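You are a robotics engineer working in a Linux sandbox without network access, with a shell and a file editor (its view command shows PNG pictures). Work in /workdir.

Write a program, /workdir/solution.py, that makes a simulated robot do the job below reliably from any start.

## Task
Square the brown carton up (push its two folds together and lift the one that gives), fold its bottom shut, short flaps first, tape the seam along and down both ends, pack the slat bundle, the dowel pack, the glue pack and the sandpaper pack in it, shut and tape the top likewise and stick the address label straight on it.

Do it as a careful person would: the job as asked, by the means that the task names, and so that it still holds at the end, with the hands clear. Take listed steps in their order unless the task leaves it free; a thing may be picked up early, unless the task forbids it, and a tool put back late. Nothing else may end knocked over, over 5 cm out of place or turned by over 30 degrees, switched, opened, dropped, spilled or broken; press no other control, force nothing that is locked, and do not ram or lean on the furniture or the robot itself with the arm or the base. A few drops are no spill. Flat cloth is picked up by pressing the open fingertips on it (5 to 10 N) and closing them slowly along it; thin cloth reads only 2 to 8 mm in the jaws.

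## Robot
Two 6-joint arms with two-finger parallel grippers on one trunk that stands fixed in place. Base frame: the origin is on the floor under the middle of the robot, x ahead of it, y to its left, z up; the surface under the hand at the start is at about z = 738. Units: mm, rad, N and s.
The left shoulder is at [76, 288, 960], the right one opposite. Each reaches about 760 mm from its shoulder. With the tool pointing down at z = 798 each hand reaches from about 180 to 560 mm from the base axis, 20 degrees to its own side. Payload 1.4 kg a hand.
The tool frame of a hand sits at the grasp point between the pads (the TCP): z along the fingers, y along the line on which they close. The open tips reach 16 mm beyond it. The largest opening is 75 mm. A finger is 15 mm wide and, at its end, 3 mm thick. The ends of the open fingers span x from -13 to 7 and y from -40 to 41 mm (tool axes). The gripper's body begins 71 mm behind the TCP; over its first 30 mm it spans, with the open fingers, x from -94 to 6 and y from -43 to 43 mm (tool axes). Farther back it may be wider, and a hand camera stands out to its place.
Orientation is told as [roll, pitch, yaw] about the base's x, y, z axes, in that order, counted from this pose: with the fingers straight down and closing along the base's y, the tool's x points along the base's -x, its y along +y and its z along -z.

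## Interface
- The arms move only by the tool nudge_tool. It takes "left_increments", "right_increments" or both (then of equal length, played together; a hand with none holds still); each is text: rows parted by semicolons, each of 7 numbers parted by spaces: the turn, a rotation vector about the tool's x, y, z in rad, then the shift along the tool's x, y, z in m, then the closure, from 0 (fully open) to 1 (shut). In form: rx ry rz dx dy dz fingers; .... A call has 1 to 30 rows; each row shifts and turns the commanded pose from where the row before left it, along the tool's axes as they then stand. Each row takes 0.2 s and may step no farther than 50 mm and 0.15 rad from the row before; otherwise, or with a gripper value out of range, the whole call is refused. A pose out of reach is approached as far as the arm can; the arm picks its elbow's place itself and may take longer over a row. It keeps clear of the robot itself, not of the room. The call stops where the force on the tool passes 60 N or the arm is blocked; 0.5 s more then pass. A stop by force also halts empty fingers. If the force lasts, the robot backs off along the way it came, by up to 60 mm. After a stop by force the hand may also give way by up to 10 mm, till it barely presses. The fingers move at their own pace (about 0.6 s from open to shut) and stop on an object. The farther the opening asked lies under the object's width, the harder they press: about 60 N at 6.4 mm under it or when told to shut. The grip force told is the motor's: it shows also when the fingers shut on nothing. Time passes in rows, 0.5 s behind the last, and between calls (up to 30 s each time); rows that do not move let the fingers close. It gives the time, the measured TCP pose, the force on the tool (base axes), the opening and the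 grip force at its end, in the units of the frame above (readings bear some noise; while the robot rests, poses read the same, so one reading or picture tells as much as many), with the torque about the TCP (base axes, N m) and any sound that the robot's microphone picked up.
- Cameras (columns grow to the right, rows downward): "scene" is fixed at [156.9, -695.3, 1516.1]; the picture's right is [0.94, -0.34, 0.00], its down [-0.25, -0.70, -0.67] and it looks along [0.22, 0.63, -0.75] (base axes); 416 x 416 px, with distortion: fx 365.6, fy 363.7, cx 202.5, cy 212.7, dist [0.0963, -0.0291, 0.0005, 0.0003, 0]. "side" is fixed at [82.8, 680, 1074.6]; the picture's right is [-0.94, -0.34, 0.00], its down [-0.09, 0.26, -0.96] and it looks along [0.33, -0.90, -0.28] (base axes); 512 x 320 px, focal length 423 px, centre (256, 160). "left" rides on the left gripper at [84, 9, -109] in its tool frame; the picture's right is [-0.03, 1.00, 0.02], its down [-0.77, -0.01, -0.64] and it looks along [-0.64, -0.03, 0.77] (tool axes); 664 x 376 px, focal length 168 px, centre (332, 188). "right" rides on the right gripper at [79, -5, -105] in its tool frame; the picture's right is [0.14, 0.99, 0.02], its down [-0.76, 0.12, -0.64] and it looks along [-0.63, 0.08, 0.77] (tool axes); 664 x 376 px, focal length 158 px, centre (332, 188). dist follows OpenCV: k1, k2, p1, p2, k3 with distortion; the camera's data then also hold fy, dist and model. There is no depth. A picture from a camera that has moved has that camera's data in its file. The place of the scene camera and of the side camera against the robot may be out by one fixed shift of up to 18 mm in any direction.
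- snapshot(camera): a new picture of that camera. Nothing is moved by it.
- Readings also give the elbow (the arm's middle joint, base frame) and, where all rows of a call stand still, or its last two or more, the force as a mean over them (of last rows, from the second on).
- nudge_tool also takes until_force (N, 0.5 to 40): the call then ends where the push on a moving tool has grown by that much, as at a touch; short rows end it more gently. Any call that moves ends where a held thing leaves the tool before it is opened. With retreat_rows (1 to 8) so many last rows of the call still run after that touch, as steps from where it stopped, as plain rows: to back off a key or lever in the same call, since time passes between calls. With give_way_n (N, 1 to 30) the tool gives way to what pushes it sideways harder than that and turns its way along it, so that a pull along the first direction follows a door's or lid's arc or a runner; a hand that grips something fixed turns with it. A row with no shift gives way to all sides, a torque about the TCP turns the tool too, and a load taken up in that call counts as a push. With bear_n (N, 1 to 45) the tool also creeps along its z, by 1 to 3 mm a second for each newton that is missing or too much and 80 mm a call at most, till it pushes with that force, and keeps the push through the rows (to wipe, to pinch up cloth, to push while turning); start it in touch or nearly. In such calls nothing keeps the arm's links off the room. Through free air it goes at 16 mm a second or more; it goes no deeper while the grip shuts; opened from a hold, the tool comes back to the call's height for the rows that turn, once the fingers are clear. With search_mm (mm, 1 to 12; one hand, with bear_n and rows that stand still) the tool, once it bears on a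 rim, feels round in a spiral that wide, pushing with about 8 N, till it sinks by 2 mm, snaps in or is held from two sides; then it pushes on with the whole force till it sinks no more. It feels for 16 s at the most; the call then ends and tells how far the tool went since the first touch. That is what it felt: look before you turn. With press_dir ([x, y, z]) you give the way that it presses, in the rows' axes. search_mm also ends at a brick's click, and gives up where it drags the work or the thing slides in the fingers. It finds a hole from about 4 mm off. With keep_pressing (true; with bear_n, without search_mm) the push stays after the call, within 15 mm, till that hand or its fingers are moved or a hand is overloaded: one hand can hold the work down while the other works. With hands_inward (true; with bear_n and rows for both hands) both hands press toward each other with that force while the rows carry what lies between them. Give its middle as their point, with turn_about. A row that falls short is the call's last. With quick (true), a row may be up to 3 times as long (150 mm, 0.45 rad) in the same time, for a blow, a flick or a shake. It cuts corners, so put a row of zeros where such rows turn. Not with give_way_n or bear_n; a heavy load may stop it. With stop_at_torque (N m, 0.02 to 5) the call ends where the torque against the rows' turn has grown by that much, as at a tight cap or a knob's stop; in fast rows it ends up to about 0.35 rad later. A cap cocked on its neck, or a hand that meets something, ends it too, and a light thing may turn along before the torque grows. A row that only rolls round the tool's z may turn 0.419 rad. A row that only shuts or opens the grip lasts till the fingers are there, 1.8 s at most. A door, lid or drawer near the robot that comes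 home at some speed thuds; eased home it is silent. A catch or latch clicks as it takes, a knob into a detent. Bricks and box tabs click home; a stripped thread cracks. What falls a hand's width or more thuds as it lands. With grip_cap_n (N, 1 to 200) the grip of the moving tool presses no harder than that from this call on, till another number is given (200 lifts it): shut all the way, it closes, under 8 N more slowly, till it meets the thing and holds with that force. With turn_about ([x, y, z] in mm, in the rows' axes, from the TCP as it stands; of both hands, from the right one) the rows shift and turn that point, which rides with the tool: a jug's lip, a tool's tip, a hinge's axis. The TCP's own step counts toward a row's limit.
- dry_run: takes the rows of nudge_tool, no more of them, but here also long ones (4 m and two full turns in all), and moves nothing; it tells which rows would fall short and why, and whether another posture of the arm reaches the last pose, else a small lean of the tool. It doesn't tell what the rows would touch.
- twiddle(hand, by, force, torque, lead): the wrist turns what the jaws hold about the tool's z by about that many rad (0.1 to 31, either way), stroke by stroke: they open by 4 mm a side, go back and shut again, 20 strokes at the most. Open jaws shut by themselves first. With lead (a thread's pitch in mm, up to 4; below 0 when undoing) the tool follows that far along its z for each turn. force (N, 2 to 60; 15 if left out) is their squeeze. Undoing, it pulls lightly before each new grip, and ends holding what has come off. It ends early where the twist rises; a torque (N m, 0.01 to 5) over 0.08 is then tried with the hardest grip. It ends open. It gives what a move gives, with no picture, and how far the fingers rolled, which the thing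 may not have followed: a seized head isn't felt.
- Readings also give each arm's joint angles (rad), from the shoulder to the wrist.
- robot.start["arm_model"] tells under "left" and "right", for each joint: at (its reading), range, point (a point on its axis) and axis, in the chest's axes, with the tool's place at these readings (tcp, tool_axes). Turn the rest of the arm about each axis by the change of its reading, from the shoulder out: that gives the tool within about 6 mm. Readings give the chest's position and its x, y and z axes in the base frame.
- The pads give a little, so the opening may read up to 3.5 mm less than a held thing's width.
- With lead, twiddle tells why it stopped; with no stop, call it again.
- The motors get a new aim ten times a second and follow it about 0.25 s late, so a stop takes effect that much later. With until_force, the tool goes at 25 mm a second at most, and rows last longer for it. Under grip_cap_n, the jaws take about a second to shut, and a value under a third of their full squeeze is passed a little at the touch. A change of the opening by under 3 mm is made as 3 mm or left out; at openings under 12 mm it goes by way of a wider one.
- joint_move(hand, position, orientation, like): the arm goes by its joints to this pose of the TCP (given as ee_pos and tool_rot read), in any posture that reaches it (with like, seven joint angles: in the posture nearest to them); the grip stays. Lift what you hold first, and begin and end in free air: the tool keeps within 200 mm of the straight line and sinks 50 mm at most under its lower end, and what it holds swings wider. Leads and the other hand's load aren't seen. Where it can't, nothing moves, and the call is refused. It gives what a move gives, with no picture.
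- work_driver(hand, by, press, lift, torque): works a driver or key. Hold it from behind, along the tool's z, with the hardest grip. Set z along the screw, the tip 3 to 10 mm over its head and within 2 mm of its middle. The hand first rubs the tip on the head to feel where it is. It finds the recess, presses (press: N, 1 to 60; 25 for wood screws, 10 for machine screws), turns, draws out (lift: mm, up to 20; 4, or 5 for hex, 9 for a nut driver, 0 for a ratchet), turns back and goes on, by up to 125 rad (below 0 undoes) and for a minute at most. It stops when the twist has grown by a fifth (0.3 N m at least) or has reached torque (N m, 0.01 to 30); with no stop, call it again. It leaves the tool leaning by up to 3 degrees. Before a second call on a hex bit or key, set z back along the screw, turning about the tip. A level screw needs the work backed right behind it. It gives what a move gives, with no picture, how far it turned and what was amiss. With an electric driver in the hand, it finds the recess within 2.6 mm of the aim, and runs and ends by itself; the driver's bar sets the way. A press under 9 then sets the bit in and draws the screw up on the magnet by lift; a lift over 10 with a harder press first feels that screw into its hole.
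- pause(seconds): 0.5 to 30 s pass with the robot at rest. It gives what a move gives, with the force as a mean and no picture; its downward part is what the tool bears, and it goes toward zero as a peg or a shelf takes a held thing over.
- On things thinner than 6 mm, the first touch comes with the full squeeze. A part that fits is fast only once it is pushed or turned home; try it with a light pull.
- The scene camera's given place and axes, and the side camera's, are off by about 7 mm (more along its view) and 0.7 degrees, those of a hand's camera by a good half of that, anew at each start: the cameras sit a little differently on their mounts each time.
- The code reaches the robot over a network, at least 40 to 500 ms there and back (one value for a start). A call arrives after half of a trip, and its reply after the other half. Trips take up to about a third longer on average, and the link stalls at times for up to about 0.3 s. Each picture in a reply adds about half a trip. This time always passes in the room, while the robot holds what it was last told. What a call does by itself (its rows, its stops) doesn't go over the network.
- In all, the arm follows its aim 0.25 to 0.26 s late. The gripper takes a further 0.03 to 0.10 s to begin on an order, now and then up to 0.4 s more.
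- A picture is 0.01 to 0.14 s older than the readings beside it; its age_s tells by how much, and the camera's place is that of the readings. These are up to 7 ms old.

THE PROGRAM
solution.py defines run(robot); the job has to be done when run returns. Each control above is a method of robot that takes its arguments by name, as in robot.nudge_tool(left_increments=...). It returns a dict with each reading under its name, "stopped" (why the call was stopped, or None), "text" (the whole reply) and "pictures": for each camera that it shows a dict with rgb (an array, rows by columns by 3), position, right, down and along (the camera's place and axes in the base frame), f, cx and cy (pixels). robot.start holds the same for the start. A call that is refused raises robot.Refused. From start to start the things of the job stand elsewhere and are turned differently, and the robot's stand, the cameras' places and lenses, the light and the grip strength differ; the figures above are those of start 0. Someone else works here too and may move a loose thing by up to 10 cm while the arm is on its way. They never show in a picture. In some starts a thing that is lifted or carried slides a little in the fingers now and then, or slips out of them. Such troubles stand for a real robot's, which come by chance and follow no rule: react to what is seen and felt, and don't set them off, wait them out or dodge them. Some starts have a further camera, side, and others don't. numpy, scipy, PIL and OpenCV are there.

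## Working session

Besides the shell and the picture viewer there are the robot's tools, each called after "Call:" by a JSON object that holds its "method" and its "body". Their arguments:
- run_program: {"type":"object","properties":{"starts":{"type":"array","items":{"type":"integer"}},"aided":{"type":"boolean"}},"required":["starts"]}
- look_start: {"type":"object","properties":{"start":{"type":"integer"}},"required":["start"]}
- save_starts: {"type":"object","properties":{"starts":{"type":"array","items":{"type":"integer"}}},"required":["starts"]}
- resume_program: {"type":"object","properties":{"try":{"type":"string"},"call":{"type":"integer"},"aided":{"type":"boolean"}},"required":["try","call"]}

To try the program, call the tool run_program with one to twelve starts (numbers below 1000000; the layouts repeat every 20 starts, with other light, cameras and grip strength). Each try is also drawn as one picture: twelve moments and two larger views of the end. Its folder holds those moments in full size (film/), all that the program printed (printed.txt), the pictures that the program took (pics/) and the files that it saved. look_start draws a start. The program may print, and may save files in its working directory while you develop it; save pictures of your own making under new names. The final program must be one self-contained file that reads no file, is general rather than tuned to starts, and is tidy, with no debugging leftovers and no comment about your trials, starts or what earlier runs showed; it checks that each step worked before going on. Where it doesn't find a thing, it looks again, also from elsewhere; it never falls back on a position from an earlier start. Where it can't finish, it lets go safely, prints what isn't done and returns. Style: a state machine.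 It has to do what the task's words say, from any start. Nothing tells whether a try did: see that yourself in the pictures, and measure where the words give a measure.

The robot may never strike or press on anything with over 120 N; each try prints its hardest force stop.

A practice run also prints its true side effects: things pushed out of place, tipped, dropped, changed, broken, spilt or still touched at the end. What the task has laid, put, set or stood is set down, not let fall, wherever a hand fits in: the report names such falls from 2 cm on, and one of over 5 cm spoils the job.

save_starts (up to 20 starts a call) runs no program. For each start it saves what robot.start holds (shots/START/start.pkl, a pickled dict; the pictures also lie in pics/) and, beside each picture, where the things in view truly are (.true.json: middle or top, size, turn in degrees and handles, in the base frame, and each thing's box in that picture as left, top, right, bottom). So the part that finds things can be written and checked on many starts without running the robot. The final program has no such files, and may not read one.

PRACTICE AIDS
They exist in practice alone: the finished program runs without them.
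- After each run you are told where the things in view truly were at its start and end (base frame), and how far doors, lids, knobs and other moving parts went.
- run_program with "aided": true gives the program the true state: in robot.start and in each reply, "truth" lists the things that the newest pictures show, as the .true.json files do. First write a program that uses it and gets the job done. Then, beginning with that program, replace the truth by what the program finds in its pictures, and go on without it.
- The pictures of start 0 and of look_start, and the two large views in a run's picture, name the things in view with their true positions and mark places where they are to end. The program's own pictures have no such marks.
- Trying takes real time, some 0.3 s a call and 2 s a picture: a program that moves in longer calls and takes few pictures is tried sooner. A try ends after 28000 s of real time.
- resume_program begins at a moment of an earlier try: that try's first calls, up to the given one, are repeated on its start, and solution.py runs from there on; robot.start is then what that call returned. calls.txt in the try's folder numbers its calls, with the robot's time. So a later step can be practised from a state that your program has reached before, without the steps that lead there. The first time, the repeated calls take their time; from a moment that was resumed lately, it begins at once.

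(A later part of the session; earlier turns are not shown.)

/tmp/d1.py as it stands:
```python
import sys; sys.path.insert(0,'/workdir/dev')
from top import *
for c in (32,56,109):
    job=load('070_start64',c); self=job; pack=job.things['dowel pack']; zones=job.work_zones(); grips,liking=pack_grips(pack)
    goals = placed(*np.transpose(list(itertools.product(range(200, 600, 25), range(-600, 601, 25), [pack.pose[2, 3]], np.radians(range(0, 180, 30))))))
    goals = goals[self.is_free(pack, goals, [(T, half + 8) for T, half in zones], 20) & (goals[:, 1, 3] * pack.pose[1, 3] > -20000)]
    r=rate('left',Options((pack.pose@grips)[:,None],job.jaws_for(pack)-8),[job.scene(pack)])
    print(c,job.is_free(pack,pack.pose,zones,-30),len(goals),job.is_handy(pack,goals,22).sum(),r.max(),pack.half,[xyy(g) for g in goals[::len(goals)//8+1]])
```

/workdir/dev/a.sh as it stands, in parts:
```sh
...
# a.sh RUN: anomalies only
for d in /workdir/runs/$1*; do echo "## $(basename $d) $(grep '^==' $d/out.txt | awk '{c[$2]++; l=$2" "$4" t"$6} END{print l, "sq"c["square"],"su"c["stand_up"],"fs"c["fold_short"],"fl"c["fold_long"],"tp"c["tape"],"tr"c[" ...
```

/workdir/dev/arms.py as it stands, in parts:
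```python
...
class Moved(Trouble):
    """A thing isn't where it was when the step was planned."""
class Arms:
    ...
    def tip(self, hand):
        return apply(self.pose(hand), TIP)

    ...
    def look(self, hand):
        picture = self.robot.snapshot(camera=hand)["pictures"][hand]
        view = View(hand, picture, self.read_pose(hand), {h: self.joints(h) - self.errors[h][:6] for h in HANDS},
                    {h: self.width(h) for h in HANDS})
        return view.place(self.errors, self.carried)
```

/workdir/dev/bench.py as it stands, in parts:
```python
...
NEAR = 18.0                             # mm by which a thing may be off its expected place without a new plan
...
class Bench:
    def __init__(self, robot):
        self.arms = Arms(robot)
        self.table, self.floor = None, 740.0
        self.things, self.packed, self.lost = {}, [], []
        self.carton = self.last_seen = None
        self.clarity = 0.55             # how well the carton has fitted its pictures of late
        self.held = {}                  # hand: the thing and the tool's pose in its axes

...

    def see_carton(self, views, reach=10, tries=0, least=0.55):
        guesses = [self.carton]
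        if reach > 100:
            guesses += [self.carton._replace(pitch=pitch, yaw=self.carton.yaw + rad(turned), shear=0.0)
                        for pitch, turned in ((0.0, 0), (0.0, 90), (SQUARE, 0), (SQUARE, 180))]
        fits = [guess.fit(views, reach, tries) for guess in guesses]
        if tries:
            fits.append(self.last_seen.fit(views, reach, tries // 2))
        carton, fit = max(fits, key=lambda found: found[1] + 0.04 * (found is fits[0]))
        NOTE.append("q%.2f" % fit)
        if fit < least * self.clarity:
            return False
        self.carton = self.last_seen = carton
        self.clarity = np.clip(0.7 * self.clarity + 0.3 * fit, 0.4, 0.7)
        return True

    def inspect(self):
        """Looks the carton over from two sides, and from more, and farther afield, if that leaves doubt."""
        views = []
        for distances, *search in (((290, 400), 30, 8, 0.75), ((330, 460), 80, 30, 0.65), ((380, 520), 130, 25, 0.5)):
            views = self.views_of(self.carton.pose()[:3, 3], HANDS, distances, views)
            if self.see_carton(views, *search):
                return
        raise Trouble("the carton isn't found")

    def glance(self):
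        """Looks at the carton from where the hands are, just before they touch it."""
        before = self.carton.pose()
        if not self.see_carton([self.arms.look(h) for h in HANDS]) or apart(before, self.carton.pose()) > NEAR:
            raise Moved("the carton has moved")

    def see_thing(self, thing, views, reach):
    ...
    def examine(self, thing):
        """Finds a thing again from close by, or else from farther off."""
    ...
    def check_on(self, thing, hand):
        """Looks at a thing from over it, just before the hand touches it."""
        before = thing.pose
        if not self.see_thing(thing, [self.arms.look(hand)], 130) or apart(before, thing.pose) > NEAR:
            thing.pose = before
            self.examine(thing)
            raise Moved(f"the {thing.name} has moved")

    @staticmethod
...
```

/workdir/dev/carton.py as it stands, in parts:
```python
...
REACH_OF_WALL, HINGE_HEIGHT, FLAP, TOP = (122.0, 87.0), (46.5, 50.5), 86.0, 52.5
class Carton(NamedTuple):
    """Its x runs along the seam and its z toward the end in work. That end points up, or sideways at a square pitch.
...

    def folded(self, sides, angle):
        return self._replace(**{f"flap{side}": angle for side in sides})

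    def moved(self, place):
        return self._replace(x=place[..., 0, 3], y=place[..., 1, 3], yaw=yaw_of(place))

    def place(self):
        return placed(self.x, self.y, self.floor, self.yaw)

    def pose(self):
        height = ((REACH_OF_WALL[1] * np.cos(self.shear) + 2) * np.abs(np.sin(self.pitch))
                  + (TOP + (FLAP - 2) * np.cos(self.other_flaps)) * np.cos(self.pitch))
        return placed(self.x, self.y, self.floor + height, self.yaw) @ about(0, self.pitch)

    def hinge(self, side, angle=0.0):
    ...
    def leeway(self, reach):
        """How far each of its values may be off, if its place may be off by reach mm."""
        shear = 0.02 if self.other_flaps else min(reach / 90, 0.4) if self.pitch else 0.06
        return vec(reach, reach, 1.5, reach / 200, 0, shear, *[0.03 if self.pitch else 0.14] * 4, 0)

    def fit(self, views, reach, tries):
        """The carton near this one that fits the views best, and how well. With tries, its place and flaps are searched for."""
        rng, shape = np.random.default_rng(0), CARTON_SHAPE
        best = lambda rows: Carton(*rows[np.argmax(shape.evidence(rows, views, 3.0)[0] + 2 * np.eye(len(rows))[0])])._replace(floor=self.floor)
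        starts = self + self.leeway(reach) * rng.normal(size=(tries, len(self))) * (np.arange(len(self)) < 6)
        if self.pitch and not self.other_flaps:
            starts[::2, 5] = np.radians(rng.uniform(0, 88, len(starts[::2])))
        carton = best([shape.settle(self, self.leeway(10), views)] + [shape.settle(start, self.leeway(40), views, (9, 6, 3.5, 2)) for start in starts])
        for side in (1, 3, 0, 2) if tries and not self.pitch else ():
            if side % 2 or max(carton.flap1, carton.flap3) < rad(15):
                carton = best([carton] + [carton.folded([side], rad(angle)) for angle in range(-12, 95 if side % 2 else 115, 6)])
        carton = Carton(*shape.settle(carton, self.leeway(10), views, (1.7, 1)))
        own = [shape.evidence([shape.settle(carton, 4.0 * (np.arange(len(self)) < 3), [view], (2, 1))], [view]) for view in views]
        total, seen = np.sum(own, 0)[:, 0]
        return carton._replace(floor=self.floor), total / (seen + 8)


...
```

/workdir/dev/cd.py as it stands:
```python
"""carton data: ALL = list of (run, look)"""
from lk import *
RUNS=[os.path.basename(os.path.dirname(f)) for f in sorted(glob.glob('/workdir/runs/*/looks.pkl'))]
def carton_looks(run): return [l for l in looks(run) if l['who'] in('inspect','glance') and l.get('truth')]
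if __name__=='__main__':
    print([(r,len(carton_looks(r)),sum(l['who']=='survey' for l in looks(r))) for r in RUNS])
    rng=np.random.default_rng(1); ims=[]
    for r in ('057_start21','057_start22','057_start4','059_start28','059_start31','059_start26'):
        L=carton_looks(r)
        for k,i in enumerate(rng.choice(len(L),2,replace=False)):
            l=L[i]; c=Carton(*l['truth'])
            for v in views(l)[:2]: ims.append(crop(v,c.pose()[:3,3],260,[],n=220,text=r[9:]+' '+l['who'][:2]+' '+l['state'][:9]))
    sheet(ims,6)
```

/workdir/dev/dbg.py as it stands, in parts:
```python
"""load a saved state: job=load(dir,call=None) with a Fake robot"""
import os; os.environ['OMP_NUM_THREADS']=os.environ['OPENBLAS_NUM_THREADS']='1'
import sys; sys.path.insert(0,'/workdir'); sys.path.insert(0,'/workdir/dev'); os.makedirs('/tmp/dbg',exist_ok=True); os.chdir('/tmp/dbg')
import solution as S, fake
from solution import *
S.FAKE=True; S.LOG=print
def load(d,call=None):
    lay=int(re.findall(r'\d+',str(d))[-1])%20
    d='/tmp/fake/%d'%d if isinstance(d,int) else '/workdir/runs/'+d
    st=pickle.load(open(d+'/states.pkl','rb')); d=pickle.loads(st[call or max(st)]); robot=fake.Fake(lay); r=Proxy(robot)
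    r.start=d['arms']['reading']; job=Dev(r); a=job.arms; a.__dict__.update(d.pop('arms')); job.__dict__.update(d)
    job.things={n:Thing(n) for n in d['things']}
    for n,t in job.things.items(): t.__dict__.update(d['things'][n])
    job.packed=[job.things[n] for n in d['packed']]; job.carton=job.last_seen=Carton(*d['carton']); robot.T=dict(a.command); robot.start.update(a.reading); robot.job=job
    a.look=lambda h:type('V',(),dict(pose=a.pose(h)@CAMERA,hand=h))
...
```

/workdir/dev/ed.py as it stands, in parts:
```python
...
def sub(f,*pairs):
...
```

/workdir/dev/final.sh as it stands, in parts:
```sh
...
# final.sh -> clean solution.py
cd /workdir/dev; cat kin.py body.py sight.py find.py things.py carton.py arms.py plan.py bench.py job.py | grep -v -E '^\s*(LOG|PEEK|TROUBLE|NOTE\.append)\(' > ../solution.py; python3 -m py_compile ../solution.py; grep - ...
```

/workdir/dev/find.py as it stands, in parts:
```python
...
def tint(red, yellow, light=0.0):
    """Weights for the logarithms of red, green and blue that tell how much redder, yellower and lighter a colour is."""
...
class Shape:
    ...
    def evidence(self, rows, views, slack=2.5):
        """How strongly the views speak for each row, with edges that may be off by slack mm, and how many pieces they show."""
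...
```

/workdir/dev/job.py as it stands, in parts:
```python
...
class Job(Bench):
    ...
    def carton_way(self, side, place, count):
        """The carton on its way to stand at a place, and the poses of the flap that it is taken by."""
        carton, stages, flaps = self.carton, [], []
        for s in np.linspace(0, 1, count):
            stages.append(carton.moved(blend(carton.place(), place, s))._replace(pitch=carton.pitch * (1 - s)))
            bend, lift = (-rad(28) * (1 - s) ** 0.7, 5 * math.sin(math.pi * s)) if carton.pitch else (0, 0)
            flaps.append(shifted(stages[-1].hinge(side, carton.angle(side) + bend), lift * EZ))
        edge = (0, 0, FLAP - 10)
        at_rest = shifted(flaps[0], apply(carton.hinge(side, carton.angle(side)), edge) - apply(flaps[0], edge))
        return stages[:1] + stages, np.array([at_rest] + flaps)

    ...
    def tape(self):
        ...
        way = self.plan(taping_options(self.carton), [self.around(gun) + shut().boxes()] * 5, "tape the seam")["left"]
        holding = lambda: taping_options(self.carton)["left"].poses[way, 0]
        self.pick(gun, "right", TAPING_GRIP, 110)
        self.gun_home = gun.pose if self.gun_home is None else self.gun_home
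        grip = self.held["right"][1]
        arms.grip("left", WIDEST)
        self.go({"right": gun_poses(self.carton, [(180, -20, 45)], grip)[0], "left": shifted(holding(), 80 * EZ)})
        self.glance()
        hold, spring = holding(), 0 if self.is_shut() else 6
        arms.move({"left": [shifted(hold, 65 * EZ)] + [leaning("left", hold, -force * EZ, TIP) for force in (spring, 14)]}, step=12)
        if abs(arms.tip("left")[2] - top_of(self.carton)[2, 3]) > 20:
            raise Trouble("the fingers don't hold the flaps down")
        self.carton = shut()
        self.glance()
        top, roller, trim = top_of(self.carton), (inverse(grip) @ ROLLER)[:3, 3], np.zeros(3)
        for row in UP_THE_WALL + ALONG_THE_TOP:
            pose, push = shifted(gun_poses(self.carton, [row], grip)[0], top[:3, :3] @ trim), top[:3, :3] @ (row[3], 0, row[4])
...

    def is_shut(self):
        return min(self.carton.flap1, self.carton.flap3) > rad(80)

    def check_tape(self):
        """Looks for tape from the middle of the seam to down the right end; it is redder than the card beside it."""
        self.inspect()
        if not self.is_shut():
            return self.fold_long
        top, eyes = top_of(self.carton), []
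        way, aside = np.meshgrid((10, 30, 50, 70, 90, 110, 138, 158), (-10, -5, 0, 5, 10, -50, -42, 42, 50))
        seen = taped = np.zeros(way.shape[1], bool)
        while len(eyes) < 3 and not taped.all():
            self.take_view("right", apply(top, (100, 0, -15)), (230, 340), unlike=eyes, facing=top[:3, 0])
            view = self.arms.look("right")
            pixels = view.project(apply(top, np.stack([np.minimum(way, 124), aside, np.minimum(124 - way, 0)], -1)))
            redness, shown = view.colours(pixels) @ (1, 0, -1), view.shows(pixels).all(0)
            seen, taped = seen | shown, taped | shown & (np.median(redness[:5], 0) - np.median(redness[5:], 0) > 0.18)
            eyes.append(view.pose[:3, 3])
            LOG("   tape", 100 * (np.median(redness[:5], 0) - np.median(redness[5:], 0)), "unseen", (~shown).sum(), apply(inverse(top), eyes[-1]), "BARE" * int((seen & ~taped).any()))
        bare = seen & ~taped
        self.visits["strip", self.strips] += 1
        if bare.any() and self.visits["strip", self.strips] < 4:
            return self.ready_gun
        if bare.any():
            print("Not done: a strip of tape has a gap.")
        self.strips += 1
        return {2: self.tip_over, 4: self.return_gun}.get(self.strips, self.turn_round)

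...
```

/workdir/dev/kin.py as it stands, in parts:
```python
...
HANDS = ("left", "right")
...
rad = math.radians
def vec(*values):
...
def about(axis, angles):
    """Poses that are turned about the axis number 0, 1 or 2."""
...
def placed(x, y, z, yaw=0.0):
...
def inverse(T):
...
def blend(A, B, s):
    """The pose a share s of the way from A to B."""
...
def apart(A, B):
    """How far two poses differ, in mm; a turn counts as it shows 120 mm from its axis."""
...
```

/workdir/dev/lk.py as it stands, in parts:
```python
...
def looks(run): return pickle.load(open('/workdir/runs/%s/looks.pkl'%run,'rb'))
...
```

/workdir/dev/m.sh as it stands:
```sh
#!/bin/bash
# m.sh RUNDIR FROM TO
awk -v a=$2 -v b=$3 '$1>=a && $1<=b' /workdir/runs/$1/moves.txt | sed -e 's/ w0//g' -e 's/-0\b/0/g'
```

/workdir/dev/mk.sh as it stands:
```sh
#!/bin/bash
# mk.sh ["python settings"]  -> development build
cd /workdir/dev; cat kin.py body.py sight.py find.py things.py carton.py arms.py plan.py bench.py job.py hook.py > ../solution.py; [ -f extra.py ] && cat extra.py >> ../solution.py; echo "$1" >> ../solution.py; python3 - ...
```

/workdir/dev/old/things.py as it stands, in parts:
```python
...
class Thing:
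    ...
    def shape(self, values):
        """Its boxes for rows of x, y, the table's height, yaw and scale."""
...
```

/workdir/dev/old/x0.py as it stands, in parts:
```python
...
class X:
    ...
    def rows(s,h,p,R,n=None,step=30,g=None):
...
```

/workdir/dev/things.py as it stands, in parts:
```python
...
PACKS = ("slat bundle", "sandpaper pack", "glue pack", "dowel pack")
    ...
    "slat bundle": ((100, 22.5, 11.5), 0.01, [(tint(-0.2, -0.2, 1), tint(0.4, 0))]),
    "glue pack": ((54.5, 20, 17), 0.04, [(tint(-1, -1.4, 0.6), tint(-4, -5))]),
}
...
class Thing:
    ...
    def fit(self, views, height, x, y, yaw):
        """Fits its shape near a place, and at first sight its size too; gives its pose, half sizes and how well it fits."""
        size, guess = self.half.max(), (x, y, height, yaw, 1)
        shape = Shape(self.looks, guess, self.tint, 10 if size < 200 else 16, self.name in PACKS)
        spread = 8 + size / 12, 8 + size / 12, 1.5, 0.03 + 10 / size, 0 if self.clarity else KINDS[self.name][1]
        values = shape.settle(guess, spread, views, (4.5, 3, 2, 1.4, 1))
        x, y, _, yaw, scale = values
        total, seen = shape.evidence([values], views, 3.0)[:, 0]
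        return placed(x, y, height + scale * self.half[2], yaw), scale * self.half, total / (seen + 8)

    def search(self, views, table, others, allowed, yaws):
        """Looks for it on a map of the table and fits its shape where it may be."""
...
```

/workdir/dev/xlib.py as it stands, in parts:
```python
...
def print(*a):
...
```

View /workdir/pics/z.png

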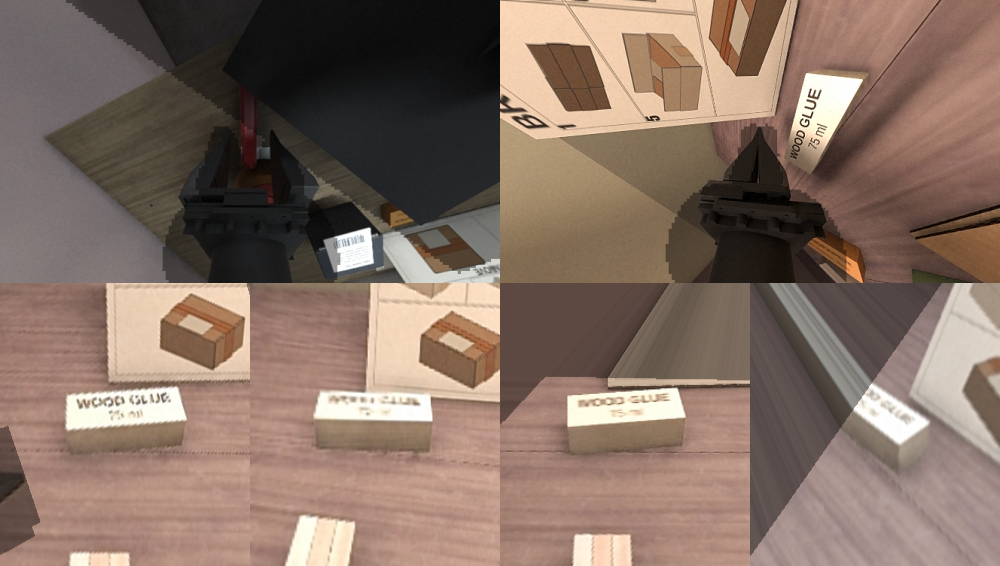

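```bash
cd /workdir/dev; sed -i 's/(32,56,109)/(44,56,109)/' /tmp/d1.py; python3 /tmp/d1.py; cat sets.py f1.py
```

```text
44 False 8 0 26.8 [44 25 17] ['(575 250 y60)', '(575 275 y90)', '(575 325 y90)', '(575 350 y30)']
56 False 0 0 26.8 [44 25 17] []
109 False 0 0 26.8 [44 25 17] []
"""cached surveys: get(k) -> views, floor, table, truth"""
from cd import *
import json
from multiprocessing import Pool
C=pickle.load(open('/workdir/dev/cal.pkl','rb')); os.makedirs('/workdir/cache',exist_ok=True)
SETS=list(range(20))+[r for r in RUNS if r>'056' and '== survey' in open('/workdir/runs/%s/out.txt'%r).read()]
NAME={'tape gun':'red tape gun','label':'address label','leaflet':'carton leaflet'}
def get(k):
    f='/workdir/cache/%s.pkl'%k
    if not os.path.exists(f):
        if isinstance(k,int):
            D,tr=pickle.load(open(glob.glob('/workdir/runs/04[89]_start%d/survey.pkl'%k)[0],'rb')); V=[]
            for d in D: v=View.__new__(View); v.__dict__.update(d); v.image=np.log(np.float32(v.__dict__.pop('rgb'))+8); v.joints={h:q-JOINT_FLEX*weight_torques(MIDDLE_POSTURE) for h,q in v.joints.items()}; V.append(v.place(C[k][0]))
            for g in glob.glob('/workdir/shots/%d/pics/*.true.json'%k):
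                for t in json.load(open(g))['things']: tr.setdefault(t['name'],t)
            z=C[k][1]+3; tr={n.replace('brown carton ',''):t for n,t in tr.items()}
        else:
            L=[l for l in looks(k) if l['who']=='survey']; V=views(L[0]); tr=L[0]['truth']; z=L[-1]['floor']+3*(k<'058')
            if L[-1].get('table') is None and tr: z=tr['slat bundle']['centre'][2]-11.5
        pickle.dump(dict(views=pack_views(V),floor=z,table=find_table(V,z),truth=tr),open(f,'wb'))
    l=pickle.load(open(f,'rb')); return views(l),l['floor'],l['table'],l['truth']
def true_place(tr,n,z):
    if n=='flat carton': c=true_carton(tr,Carton(0,0,z,-SQUARE),False)[0]; return placed(c.x,c.y,z,c.yaw)
    t=tr.get(NAME.get(n,n)); return t and placed(*t['centre'][:2],z,rad(t['yaw']))
def one(k): cv2.setNumThreads(1); get(k)
if __name__=='__main__': Pool(2).map(one,SETS,1); print(len(SETS))
"""finding on all saved surveys; f1.py [save]"""
from sets import *
_search=Thing.search; MARG={}
def search(s,*a):
    S.NOTE.clear(); r=_search(s,*a)
    if S.NOTE: F=S.NOTE[0]; b=max(F,key=lambda f:f[0]); MARG[s.name]=max([0]+[f[0]/b[0] for f in F if np.linalg.norm(f[2][:3,3]-b[2][:3,3])>25]),b[0]/max(r[2],.01)
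    return r
Thing.search=search
def f(k):
    cv2.setNumThreads(1); V,z,table,tr=get(k); t=time.process_time(); o={}
    try: th=Bench.find_all(V,table,KINDS)
    except Trouble as e: print(k,e); return {},0,table,{}
    for n,a in th.items():
        P=true_place(tr,n,z)
        if P is not None: o[n]=np.r_[(a.pose[:2,3]-P[:2,3])@a.pose[:2,:2]+(95*(n=='leaflet'),0),np.degrees(wrap(yaw_of(a.pose)-yaw_of(P),SQUARE)),2*a.half[0]-tr[n]['size'][0] if n in PACKS else 0,a.clarity,MARG[n]]
    return o,time.process_time()-t,table,{n:(a.pose,a.half) for n,a in th.items()}
if __name__=='__main__':
    K=[k for k in SETS if any(str(k).startswith(a) for a in sys.argv[1:])] or SETS
    R=Pool(2).map(f,K,1); print('time %.0f'%R[0][1]); F=lambda a:' '.join('%.1f'%x for x in a)
    if 'save' in sys.argv: pickle.dump([r[2:] for r in R[:20]],open('/workdir/dev/found.pkl','wb'))
    for n in KINDS:
        I=[i for i in range(len(R)) if n in R[i][0]]; A=np.array([R[i][0][n] for i in I]); m=np.median(A,0); bad=(np.abs(A-m*(n=='leaflet'))[:,:4]>(10,10,6,7)).any(1)
        print(n,len(A),'med',F(m[:4]),'sd',F(A[~bad].std(0)[:4]),'q %.2f min %.2f'%(m[4],A[~bad].min(0)[4]),'rival %.2f'%A[:,5].max(),K[I[A[:,5].argmax()]],'contrast min %.2f'%A[:,6].min())
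        for i,a in list(zip(np.array(I)[bad],A[bad]))[:6]: print('    bad',K[i],a[:4],'%.2f'%a[4])
```

```bash
cd /workdir/dev; for s in 47 73; do awk '/== stand_up/{f=1} f' ../runs/070_start$s/out.txt | sed -e 's/ t [0-9]* cpu.*//' -e 's/^ *//' | head -8 | cut -c1-140; grep -B1 -m1 '== stand_up' ../runs/070_start$s/out.txt >/dev/null; grep -B2 -m1 '== stand_up' ../runs/070_start$s/out.txt | head -1; done; ./m.sh 070_start47 143 153;  ./m.sh 070_start73 141 151; cat su.py
```

```text
== stand_up call 143
143 plan move the carton 32 r az40 tilt71 cam[5 -8 -3]
148 glance C(396 103 y-98 p90 s0|1 -1 2 -1) q0.60
157 inspect C(344 63 y-85 p0 s0|1 -1 2 -1) q0.08 !! FAILED !! true C(430 1 y-138 p0 s18|-1 -4 1 0) 
161 inspect C(344 63 y-85 p0 s0|1 -1 2 -1) q0.31 !! FAILED !! true C(433 -4 y-138 p0 s18|-1 -5 1 0) 
165 inspect C(433 -3 y41 p0 s17|4 -2 -1 -5) q0.42
== stand_up call 165
165 plan move the carton 18 r az50 tilt30 cam[-7 -5 -5]
   143 inspect C(398 101 y-98 p90 s1|1 1 -0 -0) q0.68
== stand_up call 140
140 plan move the carton 22 r az64 tilt76 cam[8 -5 -4]
145 glance C(311 127 y-90 p90 s-1|0 -1 -0 0) q0.75
155 inspect C(329 51 y-72 p0 s-1|0 -1 -0 0) q-0.15 !! FAILED !! true C(429 94 y-75 p0 s21|-0 -5 0 0) TILT 5 
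160 inspect C(329 51 y-72 p0 s-1|0 -1 -0 0) q0.35 !! FAILED !! true C(410 89 y-75 p0 s20|-0 -5 0 0) 
164 inspect C(411 92 y-74 p0 s20|-1 -11 -0 3) q0.44
== stand_up call 164
164 plan move the carton 29 l az-79 tilt30 cam[-3 8 -5]
   140 inspect C(312 126 y-89 p90 s0|0 -0 -2 0) q0.76
144 r [319 -151 156] e[1 0 2] F[-1 1 0] w60
145 r [365 47 257] e[124 -15 70] F[0 0 0] w60
146 r [243 62 189] e[2 1 3] F[0 0 1] w60
149 r [281 95 171] e[1 -3 1] F[-1 -1 0] w60
150 r [287 106 202] e[8 8 31] F[0 1 4] w3
151 r [456 53 277] e[23 3 28] F[0 0 3] w3
152 r [446 52 264] e[13 2 14] F[0 0 1] w30
153 r [441 12 290] e[4 1 1] F[-3 -1 -1] w30
141 r [286 -92 222] e[2 0 -1] F[0 1 0] w60
142 r [245 86 223] e[74 29 38] F[0 1 1] w60
143 r [172 60 190] e[2 2 5] F[0 -1 1] w60
146 r [192 107 172] e[0 -3 -1] F[0 0 0] w60
147 r [197 117 205] e[4 8 32] F[0 0 4] w3
148 r [412 67 305] e[-6 6 51] F[0 -1 -1] w3
149 r [443 66 284] e[24 5 30] F[-1 -1 4] w3
150 r [432 63 273] e[13 1 20] F[2 0 2] w30
151 r [435 17 281] e[1 1 0] F[-2 0 -1] w30
"""stand_up ratings over lying places"""
from dbg import *
from multiprocessing import Pool
class Out(Exception): pass
def one(a):
    x,y,yaw=a; s=load('064_start47',179); s.carton=s.carton._replace(x=x,y=y,yaw=rad(yaw),shear=0.); S.LOG=lambda *a:0
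    def plan(o,sc,p):
        r,w=choose(o,sc); (h,i),=w.items(); g=FLAP_GRIPS[1][i]; P=o[h].poses[i]; R=[rate(h,Options(P[k][None,None],o[h].opening[k],touching=0),[sc[k]])[0] for k in range(len(sc))]; raise Out('%3d@%d%s%3.0f/%3.0f '%(min(R),np.argmin(R),h[0],np.degrees(math.asin(-g[1,2])),g[1,3]))
    s.plan=plan
    try: s.stand_up()
    except Out as e: return e.args[0]
if __name__=='__main__':
    with Pool(2) as P:
        for yaw in(-80,-90,-100):
            for x in(315,350,385,420): print(yaw,x,*P.map(one,[(x,y,yaw) for y in(-20,40,100,150,190)]))
```

```bash
cd /workdir/dev; cat > st.py <<'E'
"""tip-ups: st.py RUN..."""
import re,sys,glob
for r in sys.argv[1:]:
  for d in sorted(glob.glob('/workdir/runs/%s*'%r)):
    L=open(d+'/out.txt').read().split('\n'); M={int(l.split()[0]):l for l in open(d+'/moves.txt')}
    for i,l in enumerate(L):
        if 'plan move the carton' in l and 'p90' in L[i+1]:
            g=int(L[i+1].split()[0]); res=L[i+2]; mv=[M[k] for k in range(g+1,g+6) if k in M and re.search(r'w[234]\b',M[k])]
            c=lambda s:re.findall(r'C\((\S+ \S+ y\S+) p\d+ (s[-\d]+)',s)
            print(d[-2:],*l.split()[5:9],*c(L[i+1])[0],'|',*[re.search(r'e\[[^]]*\]',m)[0] for m in (mv[:1]+mv[-1:])],'|',*(c(res)[-1] if c(res) else [res[:40]]),'BAD'*('FAILED' in res))
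E
python3 st.py 070 064 069 068
```

```text
47 32 r az40 tilt71 396 103 y-98 s0 | e[8 8 31] e[23 3 28] | 430 1 y-138 s18 BAD
49 27 l az-33 tilt66 381 79 y-89 s0 | e[11 -3 32] e[-0 -1 8] | 355 23 y-73 s6 
50 27 l az-33 tilt65 379 85 y-89 s3 | e[9 -10 35] e[1 -4 10] | 354 34 y-73 s11 
50 28 l az-39 tilt67 366 -11 y-97 s1 | e[10 -10 36] e[-1 -8 8] | 375 -16 y-67 s-0 
52 23 l az-34 tilt66 393 86 y-90 s0 | e[6 -10 33] e[19 -1 23] | 437 69 y-76 s7 
52 32 l az-38 tilt67 389 -7 y-96 s-1 | e[10 -11 33] e[2 2 8] | 382 -1 y-67 s-2 
54 25 l az-33 tilt66 374 82 y-89 s1 | e[9 -9 33] e[6 -3 12] | 357 37 y-73 s14 
61 32 r az62 tilt76 391 138 y-91 s1 | e[5 7 34] e[3 3 12] | 347 87 y-81 s9 
61 23 l az-34 tilt67 367 -18 y-92 s-2 | e[11 -7 30] e[2 -4 5] | 378 -8 y-66 s-2 
63 32 r az64 tilt76 345 174 y-89 s-3 | e[6 6 29] e[-1 -0 6] | 311 106 y-80 s3 
63 22 l az-20 tilt67 373 -13 y-78 s-0 | e[8 2 33] e[0 -5 6] | 380 -16 y-66 s-2 
73 22 r az64 tilt76 311 127 y-90 s-1 | e[4 8 32] e[24 5 30] | 429 94 y-75 s21 BAD
73 20 r az48 tilt67 344 18 y-75 s-3 | e[11 5 35] e[46 25 38] | 450 -3 y-103 s-2 BAD
73 16 l az-32 tilt65 350 23 y-105 s-2 | | TROUBLE 706 stand_up the flap isn't betw 
73 16 l az-47 tilt69 349 21 y-105 s-2 | e[9 -6 33] e[-4 9 1] | 367 39 y-67 s-2 
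77 26 l az-34 tilt66 375 81 y-90 s2 | e[9 -7 33] e[1 0 7] | 352 27 y-73 s9 
77 24 l az-38 tilt67 359 -18 y-96 s-2 | e[8 -12 33] e[-1 -8 10] | 370 -13 y-66 s-3 
78 23 l az-38 tilt65 372 81 y-93 s0 | e[8 -9 35] e[17 -0 22] | 370 50 y-82 s12 
78 18 r az34 tilt66 355 -13 y-90 s-2 | e[11 0 31] e[-0 1 6] | 319 -8 y-79 s-2 
42 19 l az-27 tilt65 365 151 y-82 s0 | e[8 -2 31] e[6 5 16] | 384 46 y-72 s16 
43 18 r az75 tilt83 345 157 y-91 s-1 | | TROUBLE 183 stand_up the flap isn't betw 
43 18 r az71 tilt83 360 172 y-95 s6 | e[5 4 34] e[-4 0 7] | 345 58 y-73 s14 
44 22 l az-37 tilt65 388 83 y-94 s-0 | e[7 -8 31] e[7 -3 14] | 362 50 y-76 s11 
44 25 l az7 tilt65 363 -15 y-66 s-2 | e[9 7 31] e[-6 5 4] | 375 -12 y-65 s-2 
45 21 r az76 tilt83 316 184 y-91 s-3 | | TROUBLE 138 stand_up the flap isn't betw 
45 22 r az69 tilt83 336 182 y-98 s-3 | e[-25 10 40] e[-3 3 9] | 330 83 y-76 s4 
45 21 l az4 tilt64 354 16 y-70 s-0 | e[9 7 27] e[-2 -2 5] | 367 16 y-65 s-1 
47 17 r az54 tilt77 396 116 y-99 s0 | e[6 9 33] e[22 6 33] | 322 26 y-76 s22 BAD
48 17 l az-40 tilt66 383 89 y-96 s-1 | e[12 -7 36] e[1 -4 8] | 353 28 y-76 s5 
56 17 l az-27 tilt67 375 165 y-83 s-4 | e[9 -12 34] e[19 3 20] | 421 111 y-73 s14 
59 26 l az-34 tilt67 382 79 y-91 s0 | e[8 -7 31] e[2 -5 6] | 362 1 y-67 s9 
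59 19 l az1 tilt64 357 -18 y-73 s-1 | e[9 4 32] e[-3 -3 6] | 366 -12 y-65 s-1 
```

```bash
cd /workdir/dev; cat ed.py; python3 su.py; python3 - <<'E'
from ed import *
sub('job.py','''        """The carton on its way to stand at a place, and the poses of the flap that it is taken by."""
        carton, stages, flaps = self.carton, [], []
        for s in np.linspace(0, 1, count):
            stages.append(carton.moved(blend(carton.place(), place, s))._replace(pitch=carton.pitch * (1 - s)))
''','''        """The carton on its way to stand at a place, and the poses of the flap that it is taken by.

        Its foot can be dragged but not pushed, so it is brought home before the carton tips over it."""
        carton, stages, flaps = self.carton, [], []
        first, last = carton.place() @ carton.foot(), place @ carton._replace(pitch=0.0).foot()
        for s in np.linspace(0, 1, count):
            stage = carton._replace(pitch=carton.pitch * (1 - s))
            stages.append(stage.moved(blend(first, last, min(s / 0.65, 1) if carton.pitch else s) @ inverse(stage.foot())))
''')
sub('carton.py','''    def pose(self):
        height = ((REACH_OF_WALL[1] * np.cos(self.shear) + 2) * np.abs(np.sin(self.pitch))
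                  + (TOP + (FLAP - 2) * np.cos(self.other_flaps)) * np.cos(self.pitch))
        return placed(self.x, self.y, self.floor + height, self.yaw) @ about(0, self.pitch)
''','''    def lowest_edge(self):
        """How far the edge that it is tipped over lies beside its middle and under it."""
        aside, under = REACH_OF_WALL[1] * np.cos(self.shear) + 2, TOP + (FLAP - 2) * np.cos(self.other_flaps)
        return under * np.sin(self.pitch) - aside * np.cos(self.pitch), aside * np.sin(self.pitch) + under * np.cos(self.pitch)

    def foot(self):
        return placed(0, self.lowest_edge()[0], 0)

    def pose(self):
        return placed(self.x, self.y, self.floor + self.lowest_edge()[1], self.yaw) @ about(0, self.pitch)
''')
E
./mk.sh; python3 su.py
```

```text
"""tiny edit helper"""
def sub(f,*pairs):
    s=open('/workdir/dev/'+f).read()
    for a,b in zip(pairs[::2],pairs[1::2]):
        assert s.count(a)==1,(f,s.count(a),a[:80])
        s=s.replace(a,b)
    open('/workdir/dev/'+f,'w').write(s)
def cut(f,a,b,new):
    """replace from the start of a up to the start of b (None = end of file)"""
    s=open('/workdir/dev/'+f).read(); assert s.count(a)==1,(f,s.count(a),a[:80]); i=s.index(a); j=s.index(b,i+1) if b else len(s)
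    open('/workdir/dev/'+f,'w').write(s[:i]+new+s[j:])multiprocessing.pool.RemoteTraceback: 
"""
Traceback (most recent call last):
  File "/workdir/dev/su.py", line 10, in one
    try: s.stand_up()
         ~~~~~~~~~~^^
  File "/workdir/solution.py", line 1686, in stand_up
    if lying and score < 12 and apart(self.carton.place(), self.places["facing"]) > 20:
                                                           ~~~~~~~~~~~^^^^^^^^^^
KeyError: 'facing'
"""

The above exception was the direct cause of the following exception:

Traceback (most recent call last):
  File "/workdir/dev/su.py", line 15, in <module>
    for x in(315,350,385,420): print(yaw,x,*P.map(one,[(x,y,yaw) for y in(-20,40,100,150,190)]))
                                            ~~~~~^^^^^^^^^^^^^^^^^^^^^^^^^^^^^^^^^^^^^^^^^^^^^^
KeyError: 'facing'
multiprocessing.pool.RemoteTraceback: 
"""
Traceback (most recent call last):
  File "/workdir/dev/su.py", line 10, in one
    try: s.stand_up()
         ~~~~~~~~~~^^
  File "/workdir/solution.py", line 1692, in stand_up
    if lying and score < 12 and apart(self.carton.place(), self.places["facing"]) > 20:
                                                           ~~~~~~~~~~~^^^^^^^^^^
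KeyError: 'facing'
"""

The above exception was the direct cause of the following exception:

Traceback (most recent call last):
  File "/workdir/dev/su.py", line 15, in <module>
    for x in(315,350,385,420): print(yaw,x,*P.map(one,[(x,y,yaw) for y in(-20,40,100,150,190)]))
                                            ~~~~~^^^^^^^^^^^^^^^^^^^^^^^^^^^^^^^^^^^^^^^^^^^^^^
KeyError: 'facing'
```

```bash
cd /workdir/dev; sed -i "s/load('064_start47',179)/load('070_start47',143)/; s/s.plan=plan/s.plan=plan; s.places['facing']=s.carton.place()/; s/for yaw in(-80,-90,-100)/for yaw in(-85,-98)/" su.py; python3 su.py 2>&1 | tail -9
```

```text
-85 315  12@0l 45/ 68    4@0r-45/-34   12@0r-45/-68   19@1r-60/-34   19@1r-60/-34 
-85 350  13@0l 45/ 34    7@0l 30/ 68   22@8r-45/-34   23@0r-60/-34   26@0r-60/-34 
-85 385  16@0l 30/  0   19@0l 30/  0   14@1l 30/  0   19@0l 30/-68   26@0r-60/-34 
-85 420  25@8l 30/  0   25@0l 30/  0   16@8l 30/-34   25@0r-60/-34   25@8r-60/-34 
-98 315   9@1l 30/ 68   12@1l 30/  0    9@1l 30/-68    1@1l 30/-68   -2@1l 30/-102 
-98 350  16@0l 30/ 34   12@0l 30/-34   15@8r-60/-34   17@0r-60/-34   18@0r-60/-34 
-98 385  25@0l 30/  0   16@8l 30/-34   25@0r-60/-34   26@0r-60/-34   17@8r-60/-34 
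-98 420  25@0l 30/  0   16@8l 30/-34   25@0r-60/-34   26@0r-60/-34   26@0r-60/-34 
```

```bash
cd /workdir/dev; cat fake.py arms.py; python3 - <<'E'
from lk import *
for r in ('057_start4','064_start44','070_start64','064_start54','070_start54'):
    T=[l for l in looks(r) if l['who']=='survey'][0]['truth']; print(r,*['%s(%.0f %.0f y%.0f)'%(n[:4],*T[n]['centre'][:2],T[n]['yaw']) for n in PACKS])
E
```

```text
"""kinematic stand-in: fake.py LAYOUT...  -> /tmp/fake/N/out.txt"""
import os; os.environ['OMP_NUM_THREADS']=os.environ['OPENBLAS_NUM_THREADS']='1'
import sys,pickle,importlib.util
sys.path.insert(0,'/workdir/dev')
from kin import *
from multiprocessing import Pool
class Fake:
    class Refused(Exception): pass
    def __init__(s,i):
        s.layout=i; s.start=pickle.load(open(f'/workdir/shots/{i}/start.pkl','rb')); s.start.pop('pictures')
        s.T={h:frame(s.start[h+'_ee_pos'],Rotation.from_euler('xyz',s.start[h+'_tool_rot']).as_matrix()@DOWN) for h in HANDS}
    def rep(s,text=''):
        r=dict(s.start); r['text']=text
        for h in HANDS:
            q=joints_for(h,s.T[h])[0]; w,c=s.job.arms.weight[h]
            if w: q=q-jacobian(h,q-jacobian(h,q,c)[2]*w/JOINT_STIFFNESS,c)[2]*w/JOINT_STIFFNESS
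            T=tool_pose(h,q); r[h+'_ee_pos']=list(T[:3,3]); r[h+'_tool_rot']=list(Rotation.from_matrix(T[:3,:3]@DOWN).as_euler('xyz')); r[h+'_joint angles']=list(np.insert(q,2,0))
        return r
    def nudge_tool(s,**k):
        text=''; f=sys._getframe(); L={}
        while f: L[f.f_code.co_name]=f.f_locals; f=f.f_back
        for h in HANDS:
            for row in (k.get(h+'_increments') or '').split(';'):
                if row:
                    v=np.array(row.split(),float); s.T[h]=s.T[h]@frame(v[3:6]*1000,from_rotvec(v[:3])); q,m=joints_for(h,s.T[h])
                    assert np.linalg.norm(v[3:6])<.05 and np.linalg.norm(v[:3])<.15 and 0<=v[6]<=1
                    if m<.025: text='!! limit %s %s'%(h,np.round(q,2).tolist())
                    if 'grip' in L: s.start[h+'_gripper_width']=max(75*(1-v[6]),s.job.width_of(L['pick']['thing']) if 'pick' in L else 2.6 if 'pinch' in L else 0)
        r=s.rep(text)
        if 'raise_to' in L: r['right_force']=[0,-9,0]; r.update({k:v for k,v in s.last.items() if k.startswith('left')})
        s.last=r; return r
    def pause(s,seconds): return s.rep()
def one(i):
    d='/tmp/fake/%d'%i; os.makedirs(d,exist_ok=True); os.chdir(d); cv2.setNumThreads(1)
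    sp=importlib.util.spec_from_file_location('sol','/workdir/solution.py'); m=importlib.util.module_from_spec(sp); sp.loader.exec_module(m); m.TROUBLES=1
    lean=m.leaning; m.print=lambda *a:None
    def leaning(h,T,*a,**k):
        q,mg=joints_for(h,lean(h,T,*a,**k))
        if mg<.02 and sys._getframe(2).f_code.co_name!='raise_to': m.LOG('!! limit',h,np.round(q,2).tolist())
        return T
    m.leaning=leaning
    m.run(Fake(i)); t=open('out.txt').read(); L=t.split('\n')
    print(i,[l for l in L if l.startswith('==')][-1],'lim',t.count('!!'),[l.strip()[-110:] for l in L[-7:] if l.strip(' ~^')] if 'CRASH' in t else L[-2][:170],flush=True)
if __name__=='__main__': Pool(2,maxtasksperchild=1).map(one,[int(a) for a in sys.argv[1:]] or range(20),1)


# ---------------------------------------------------------------- moving the arms
TIP = vec(-3, 0, 16)                    # the end of the shut fingers, in tool axes
CAMERA = frame((82, 0, -107), aim((-0.64, 0, 0.77), EY))
WIDEST = 75.0


class Trouble(Exception):
    """A step didn't work."""


class Moved(Trouble):
    """A thing isn't where it was when the step was planned."""


class Arms:
    """Both arms. Poses are true ones: the errors of the motors' readings are taken out here."""

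    def __init__(self, robot):
        self.robot, self.reading = robot, robot.start
        self.errors = {h: 0 * ERROR_SPREAD for h in HANDS}
        self.opening = {h: WIDEST for h in HANDS}
        self.carried = {h: NO_BALLS for h in HANDS}
        self.weight = {h: (0.0, TIP) for h in HANDS}
        self.command = {h: self.read_pose(h) for h in HANDS}
        self.aimed = {h: self.pose(h) for h in HANDS}

    def read_pose(self, hand):
        return frame(self.reading[hand + "_ee_pos"], Rotation.from_euler("xyz", self.reading[hand + "_tool_rot"]).as_matrix() @ DOWN)

    def read_joints(self, hand):
        return np.delete(self.reading[hand + "_joint angles"], 2)

    def joints(self, hand):
        q = self.read_joints(hand)
        strain = np.clip(q - joints_for(hand, self.command[hand])[0], -0.5, 0.5)
        return q + sag(q) + self.errors[hand][:6] + JOINT_FLEX * JOINT_STIFFNESS * strain

    def pose(self, hand):
        return shifted(tool_pose(hand, self.joints(hand)), self.errors[hand][12:])

    def tip(self, hand):
        return apply(self.pose(hand), TIP)

    def width(self, hand):
        return self.reading[hand + "_gripper_width"]

    def force(self, hand):
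        return vec(*self.reading[hand + "_force"])

    def balls(self, hand):
        return arm_balls(hand, self.joints(hand), self.width(hand), self.carried[hand]) + (*self.errors[hand][12:], 0)

    def motor_pose(self, hand, T):
        """What the motors are told so that the loaded arm comes to a true pose."""
        q = joints_for(hand, shifted(T, -self.errors[hand][12:]))[0]
        weight, centre = self.weight[hand]
        if weight:
            q = q + jacobian(hand, q, centre)[2] * weight * (1 / JOINT_STIFFNESS + JOINT_FLEX)
        return tool_pose(hand, np.clip(q - sag(q) - self.errors[hand][:6], JOINT_LOW + (0, 0, 0.3, 0.02, 0, 0.02), JOINT_HIGH - 0.02))

    def move(self, paths, step=30.0, rows=1):
        """Moves the hands together through their poses, by at most step mm in a row."""
        paths = {h: np.reshape(path, (-1, 4, 4)) for h, path in paths.items()}
        tracks = {h: [self.command[h]] for h in paths}
        for i in range(max(map(len, paths.values()))):
            legs = {h: (tracks[h][-1], self.motor_pose(h, path[min(i, len(path) - 1)])) for h, path in paths.items()}
            changes = [inverse(A) @ B for A, B in legs.values()]
            n = math.ceil(max([rows] + [np.linalg.norm(D[:3, 3]) / step for D in changes]
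                              + [np.linalg.norm(to_rotvec(D[:3, :3])) / 0.13 for D in changes]))
            for h, (A, B) in legs.items():
                tracks[h] += [blend(A, B, (k + 1) / n) for k in range(n)]
        self.aimed.update({h: path[-1] for h, path in paths.items()})
        for first in range(0, len(tracks[h]) - 1, 30):
            self.play({h: track[first:first + 31] for h, track in tracks.items()})

    def play(self, tracks, **settings):
        rows = {}
        for h, track in tracks.items():
            changes = [inverse(A) @ B for A, B in zip(track, track[1:])]
            rows[h + "_increments"] = ";".join(" ".join(f"{v:.7f}" for v in (
                *to_rotvec(D[:3, :3]), *D[:3, 3] / 1000, 1 - self.opening[h] / WIDEST)) for D in changes)
        try:
            self.reading = self.robot.nudge_tool(**rows, **settings)
        except self.robot.Refused as refusal:
            raise Trouble(f"the move is refused: {refusal}") from refusal
        self.command.update({h: track[-1] for h, track in tracks.items()})
        if self.reading["stopped"] or "out of reach" in self.reading["text"]:
            for h in tracks:
                self.command[h] = self.read_pose(h)
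                self.aimed[h] = self.pose(h)
            raise Trouble(f"the move ended early: {self.reading['stopped'] or 'out of reach'}")

    def grip(self, hand, opening, force=200):
        if opening != self.opening[hand]:
            self.opening[hand] = opening
            self.play({hand: [self.command[hand]] * 3}, grip_cap_n=force)

    def wait(self, seconds):
        self.reading = self.robot.pause(seconds=seconds)

    def route(self, hand, goal, boxes, alone=False):
        """Poses that lead to a goal, clear of the boxes and of the other arm; None if there is no way."""
        other = self.balls(OTHER[hand])

        def gap(q):
            balls = arm_balls(hand, q, self.width(hand), self.carried[hand])
            return np.min([gap_to_self(hand, balls), gap_between(balls, other) + (1000 if alone else -10), gap_to_boxes(balls, boxes)], 0)

        ends = joints_for(hand, self.aimed[hand])[0], joints_for(hand, goal)[0]
        path = find_path(*ends, gap, 35.0) or find_path(*ends, gap, 20.0)
        if path is None:
            return None
        way = np.r_[0, np.cumsum(np.abs(np.diff(path, axis=0) * (1.4, 1.4, 1.2, 1, 1, 1)).max(1) + 1e-9)]
        shares = np.linspace(0, way[-1], int(way[-1] / 0.085) + 2)[1:]
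        return [tool_pose(hand, q) for q in np.column_stack([np.interp(shares, way, angles) for angles in np.transpose(path)])]

    def travel(self, hand, goal, boxes):
        path = self.route(hand, goal, boxes)
        if not path:
            raise Trouble(f"the {hand} arm finds no free way")
        self.move({hand: path}, step=45)
        if np.linalg.norm(self.tip(hand) - apply(goal, TIP)) > 30:
            raise Trouble(f"the {hand} arm met something on its way")

    def look(self, hand):
        picture = self.robot.snapshot(camera=hand)["pictures"][hand]
        view = View(hand, picture, self.read_pose(hand), {h: self.joints(h) - self.errors[h][:6] for h in HANDS},
                    {h: self.width(h) for h in HANDS})
        return view.place(self.errors, self.carried)
057_start4 slat(436 150 y-8) sand(361 300 y-104) glue(655 96 y-94) dowe(448 250 y157)
064_start44 slat(436 150 y-8) sand(361 300 y-104) glue(655 96 y-94) dowe(448 250 y157)
070_start64 slat(436 150 y-8) sand(361 300 y-104) glue(655 96 y-94) dowe(448 250 y157)
064_start54 slat(428 175 y142) sand(413 -267 y-138) glue(581 -81 y-62) dowe(444 -17 y-74)
070_start54 slat(428 175 y142) sand(413 -267 y-138) glue(581 -81 y-62) dowe(444 -17 y-74)
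```

```bash
cd /workdir/dev; python3 - <<'E'
from ed import *
sub('carton.py','''        return vec(reach, reach, 1.5, reach / 200, 0, shear, *[0.03 if self.pitch else 0.14] * 4, 0)''',
'''        flaps = 0.0 if self.is_shut() else 0.03 if self.pitch else 0.14
        return vec(reach, reach, 1.5, reach / 200, 0, shear, *[flaps] * 4, 0)''',
'''    def folded(self, sides, angle):''','''    def is_shut(self):
        return min(self.flap1, self.flap3) > rad(80)

    def folded(self, sides, angle):''',
'''        best = lambda rows: Carton(*rows[np.argmax(shape.evidence(rows, views, 3.0)[0] + 2 * np.eye(len(rows))[0])])._replace(floor=self.floor)
''','''
        def best(rows, lead):
            """The first row, which is the expected one, unless the views speak for another by more than its lead."""
            return Carton(*rows[np.argmax(shape.evidence(rows, views, 3.0)[0] + lead * np.eye(len(rows))[0])])._replace(floor=self.floor)

''',
'''for start in starts])''','''for start in starts], 2)''',
'''range(-12, 95 if side % 2 else 115, 6)])''','''range(-12, 95 if side % 2 else 115, 6)], 12)''')
sub('job.py','''    def is_shut(self):
        return min(self.carton.flap1, self.carton.flap3) > rad(80)

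''','','0 if self.is_shut() else 6','0 if self.carton.is_shut() else 6','if not self.is_shut():','if not self.carton.is_shut():')
sub('things.py','''[(tint(-1, -1.4, 0.6), tint(-4, -5))]''','''[(tint(-1, -1.4, 0.6), tint(-4, -5)), (tint(-1.4, 0, 0.6), tint(-5, 2))]''',
'''scale * self.half, total / (seen + 8)''','''scale * self.half, total / (seen + 8) * (abs(scale - 1) < 0.12)''')
sub('bench.py','''        self.held = {} ''','''        self.doubts = []                # where a thing and the hand were when a quick look missed it
        self.held = {} ''',
'''    def glance(self):
        """Looks at the carton from where the hands are, just before they touch it."""
        before = self.carton.pose()
        if not self.see_carton([self.arms.look(h) for h in HANDS]) or apart(before, self.carton.pose()) > NEAR:
            raise Moved("the carton has moved")
''','''    def is_new_doubt(self, pose):
        """Notes that a quick look has missed a thing at this pose. If it did so before and the thing was there, the view is to blame."""
        case = np.r_[pose[:3, 3], min((self.arms.tip(h) for h in HANDS), key=lambda tip: np.linalg.norm(tip - pose[:3, 3]))]
        self.doubts.append(case)
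        return all(np.abs(case - other).max() > 10 for other in self.doubts[:-1])

    def glance(self):
        """Looks at the carton from where the hands are, just before they touch it."""
        before = self.carton
        if not self.see_carton([self.arms.look(h) for h in HANDS]) or apart(before.pose(), self.carton.pose()) > NEAR:
            if self.is_new_doubt(before.pose()):
                raise Moved("the carton has moved")
            self.carton = before
''',
'''            thing.pose = before
            self.examine(thing)
            raise Moved(f"the {thing.name} has moved")''','''            thing.pose = before
            if self.is_new_doubt(before):
                self.examine(thing)
                raise Moved(f"the {thing.name} has moved")''',
'reach=10, tries=0, least=0.55','reach=10, tries=0, least=0.45','30, 8, 0.75), ((330, 460), 80, 30, 0.65)','30, 8, 0.65), ((330, 460), 80, 30, 0.6)')
E
grep -h -B1 -A3 'out of reach' ../runs/070_start{50,73}/out.txt | cut -c1-220; grep -h 'met something' ../runs/070_start73/out.txt | cut -c1-160
```

```text
     peek 1032 axis 180 C(392 -9 y-67 p0 s-0|90 90 90 90)  [338 -10 110] [379 -89 118] {'centre': [349.0, -23.0, 842.0], 'yaw': 23.0, 'tilt': 6, 'foot_top_z': [839.0, 845.0]}
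   >> 1035 left hand out of reach, approached as far as the arm can: row 11 (row 11: the arm would meet the other arm; short by 9.0 mm and 0.0 rad)
TROUBLE 1035 press_label the move ended early: out of reach 26 move>play>play
     peek 1036 axis 180 C(392 -9 y-67 p0 s-0|90 90 90 90)  [375 -66 119] [389 -127 209] {'centre': [349.0, -23.0, 839.0], 'yaw': 23.0, 'tilt': 0, 'foot_top_z': [839.0, 839.0]}
== recover call 1036 t 2252 cpu 201
   >> 1037 right hand out of reach, approached as far as the arm can: row 1 (row 1: the arm would meet the other arm; short by 4.0 mm and 0.035 rad)
TROUBLE 1037 recover the move ended early: out of reach 26 let_go>move>play>play
     peek 1038 axis 180 C(392 -9 y-67 p0 s-0|90 90 90 90)  [375 -66 119] [389 -128 209]
== recover call 1038 t 2254 cpu 201
   1046 inspect C(389 -9 y-67 p0 s0|89 89 90 87) q0.62
--
   261 glance C(354 75 y-64 p0 s11|1 -4 -4 -2) q0.79
   >> 265 left hand out of reach, approached as far as the arm can: row 1 (row 1: the arm can't take that pose from this posture; short by 0.0 mm and 0.052 rad)
TROUBLE 265 stand_up the move ended early: out of reach 29 release>grip>play>play
     peek 266 axis 0 C(353 71 y-66 p0 s12|0 -5 1 -1)  [452 63 283] [284 -175 235]
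== recover call 266 t 537 cpu 134
   272 inspect C(352 75 y-65 p0 s13|6 -5 -9 32) q0.54 !! true C(352 76 y-66 p0 s13|0 -5 -2 -1) 
--
== recover call 707 t 1418 cpu 233
   >> 708 left hand out of reach, approached as far as the arm can: row 2 (row 2: the arm would meet the robot's body; short by 4.0 mm and 0.0 rad)
TROUBLE 708 recover the move ended early: out of reach 16 let_go>back_off>move>play>play
     peek 709 axis 92 C(351 23 y-105 p90 s-2|-2 -6 0 -4)  [238 79 123] [195 -130 207]
== recover call 709 t 1419 cpu 233
   715 inspect C(352 23 y-105 p90 s-3|0 3 0 -2) q0.63
TROUBLE 383 fold_short the left arm met something on its way 11 inspect>views_of>take_view>travel
TROUBLE 450 fold_long the left arm met something on its way 26 inspect>views_of>take_view>travel
TROUBLE 454 recover the left arm met something on its way 26 inspect>views_of>take_view>travel
TROUBLE 546 turn_round the left arm met something on its way 27 slide_carton>inspect>views_of>take_view>travel
```

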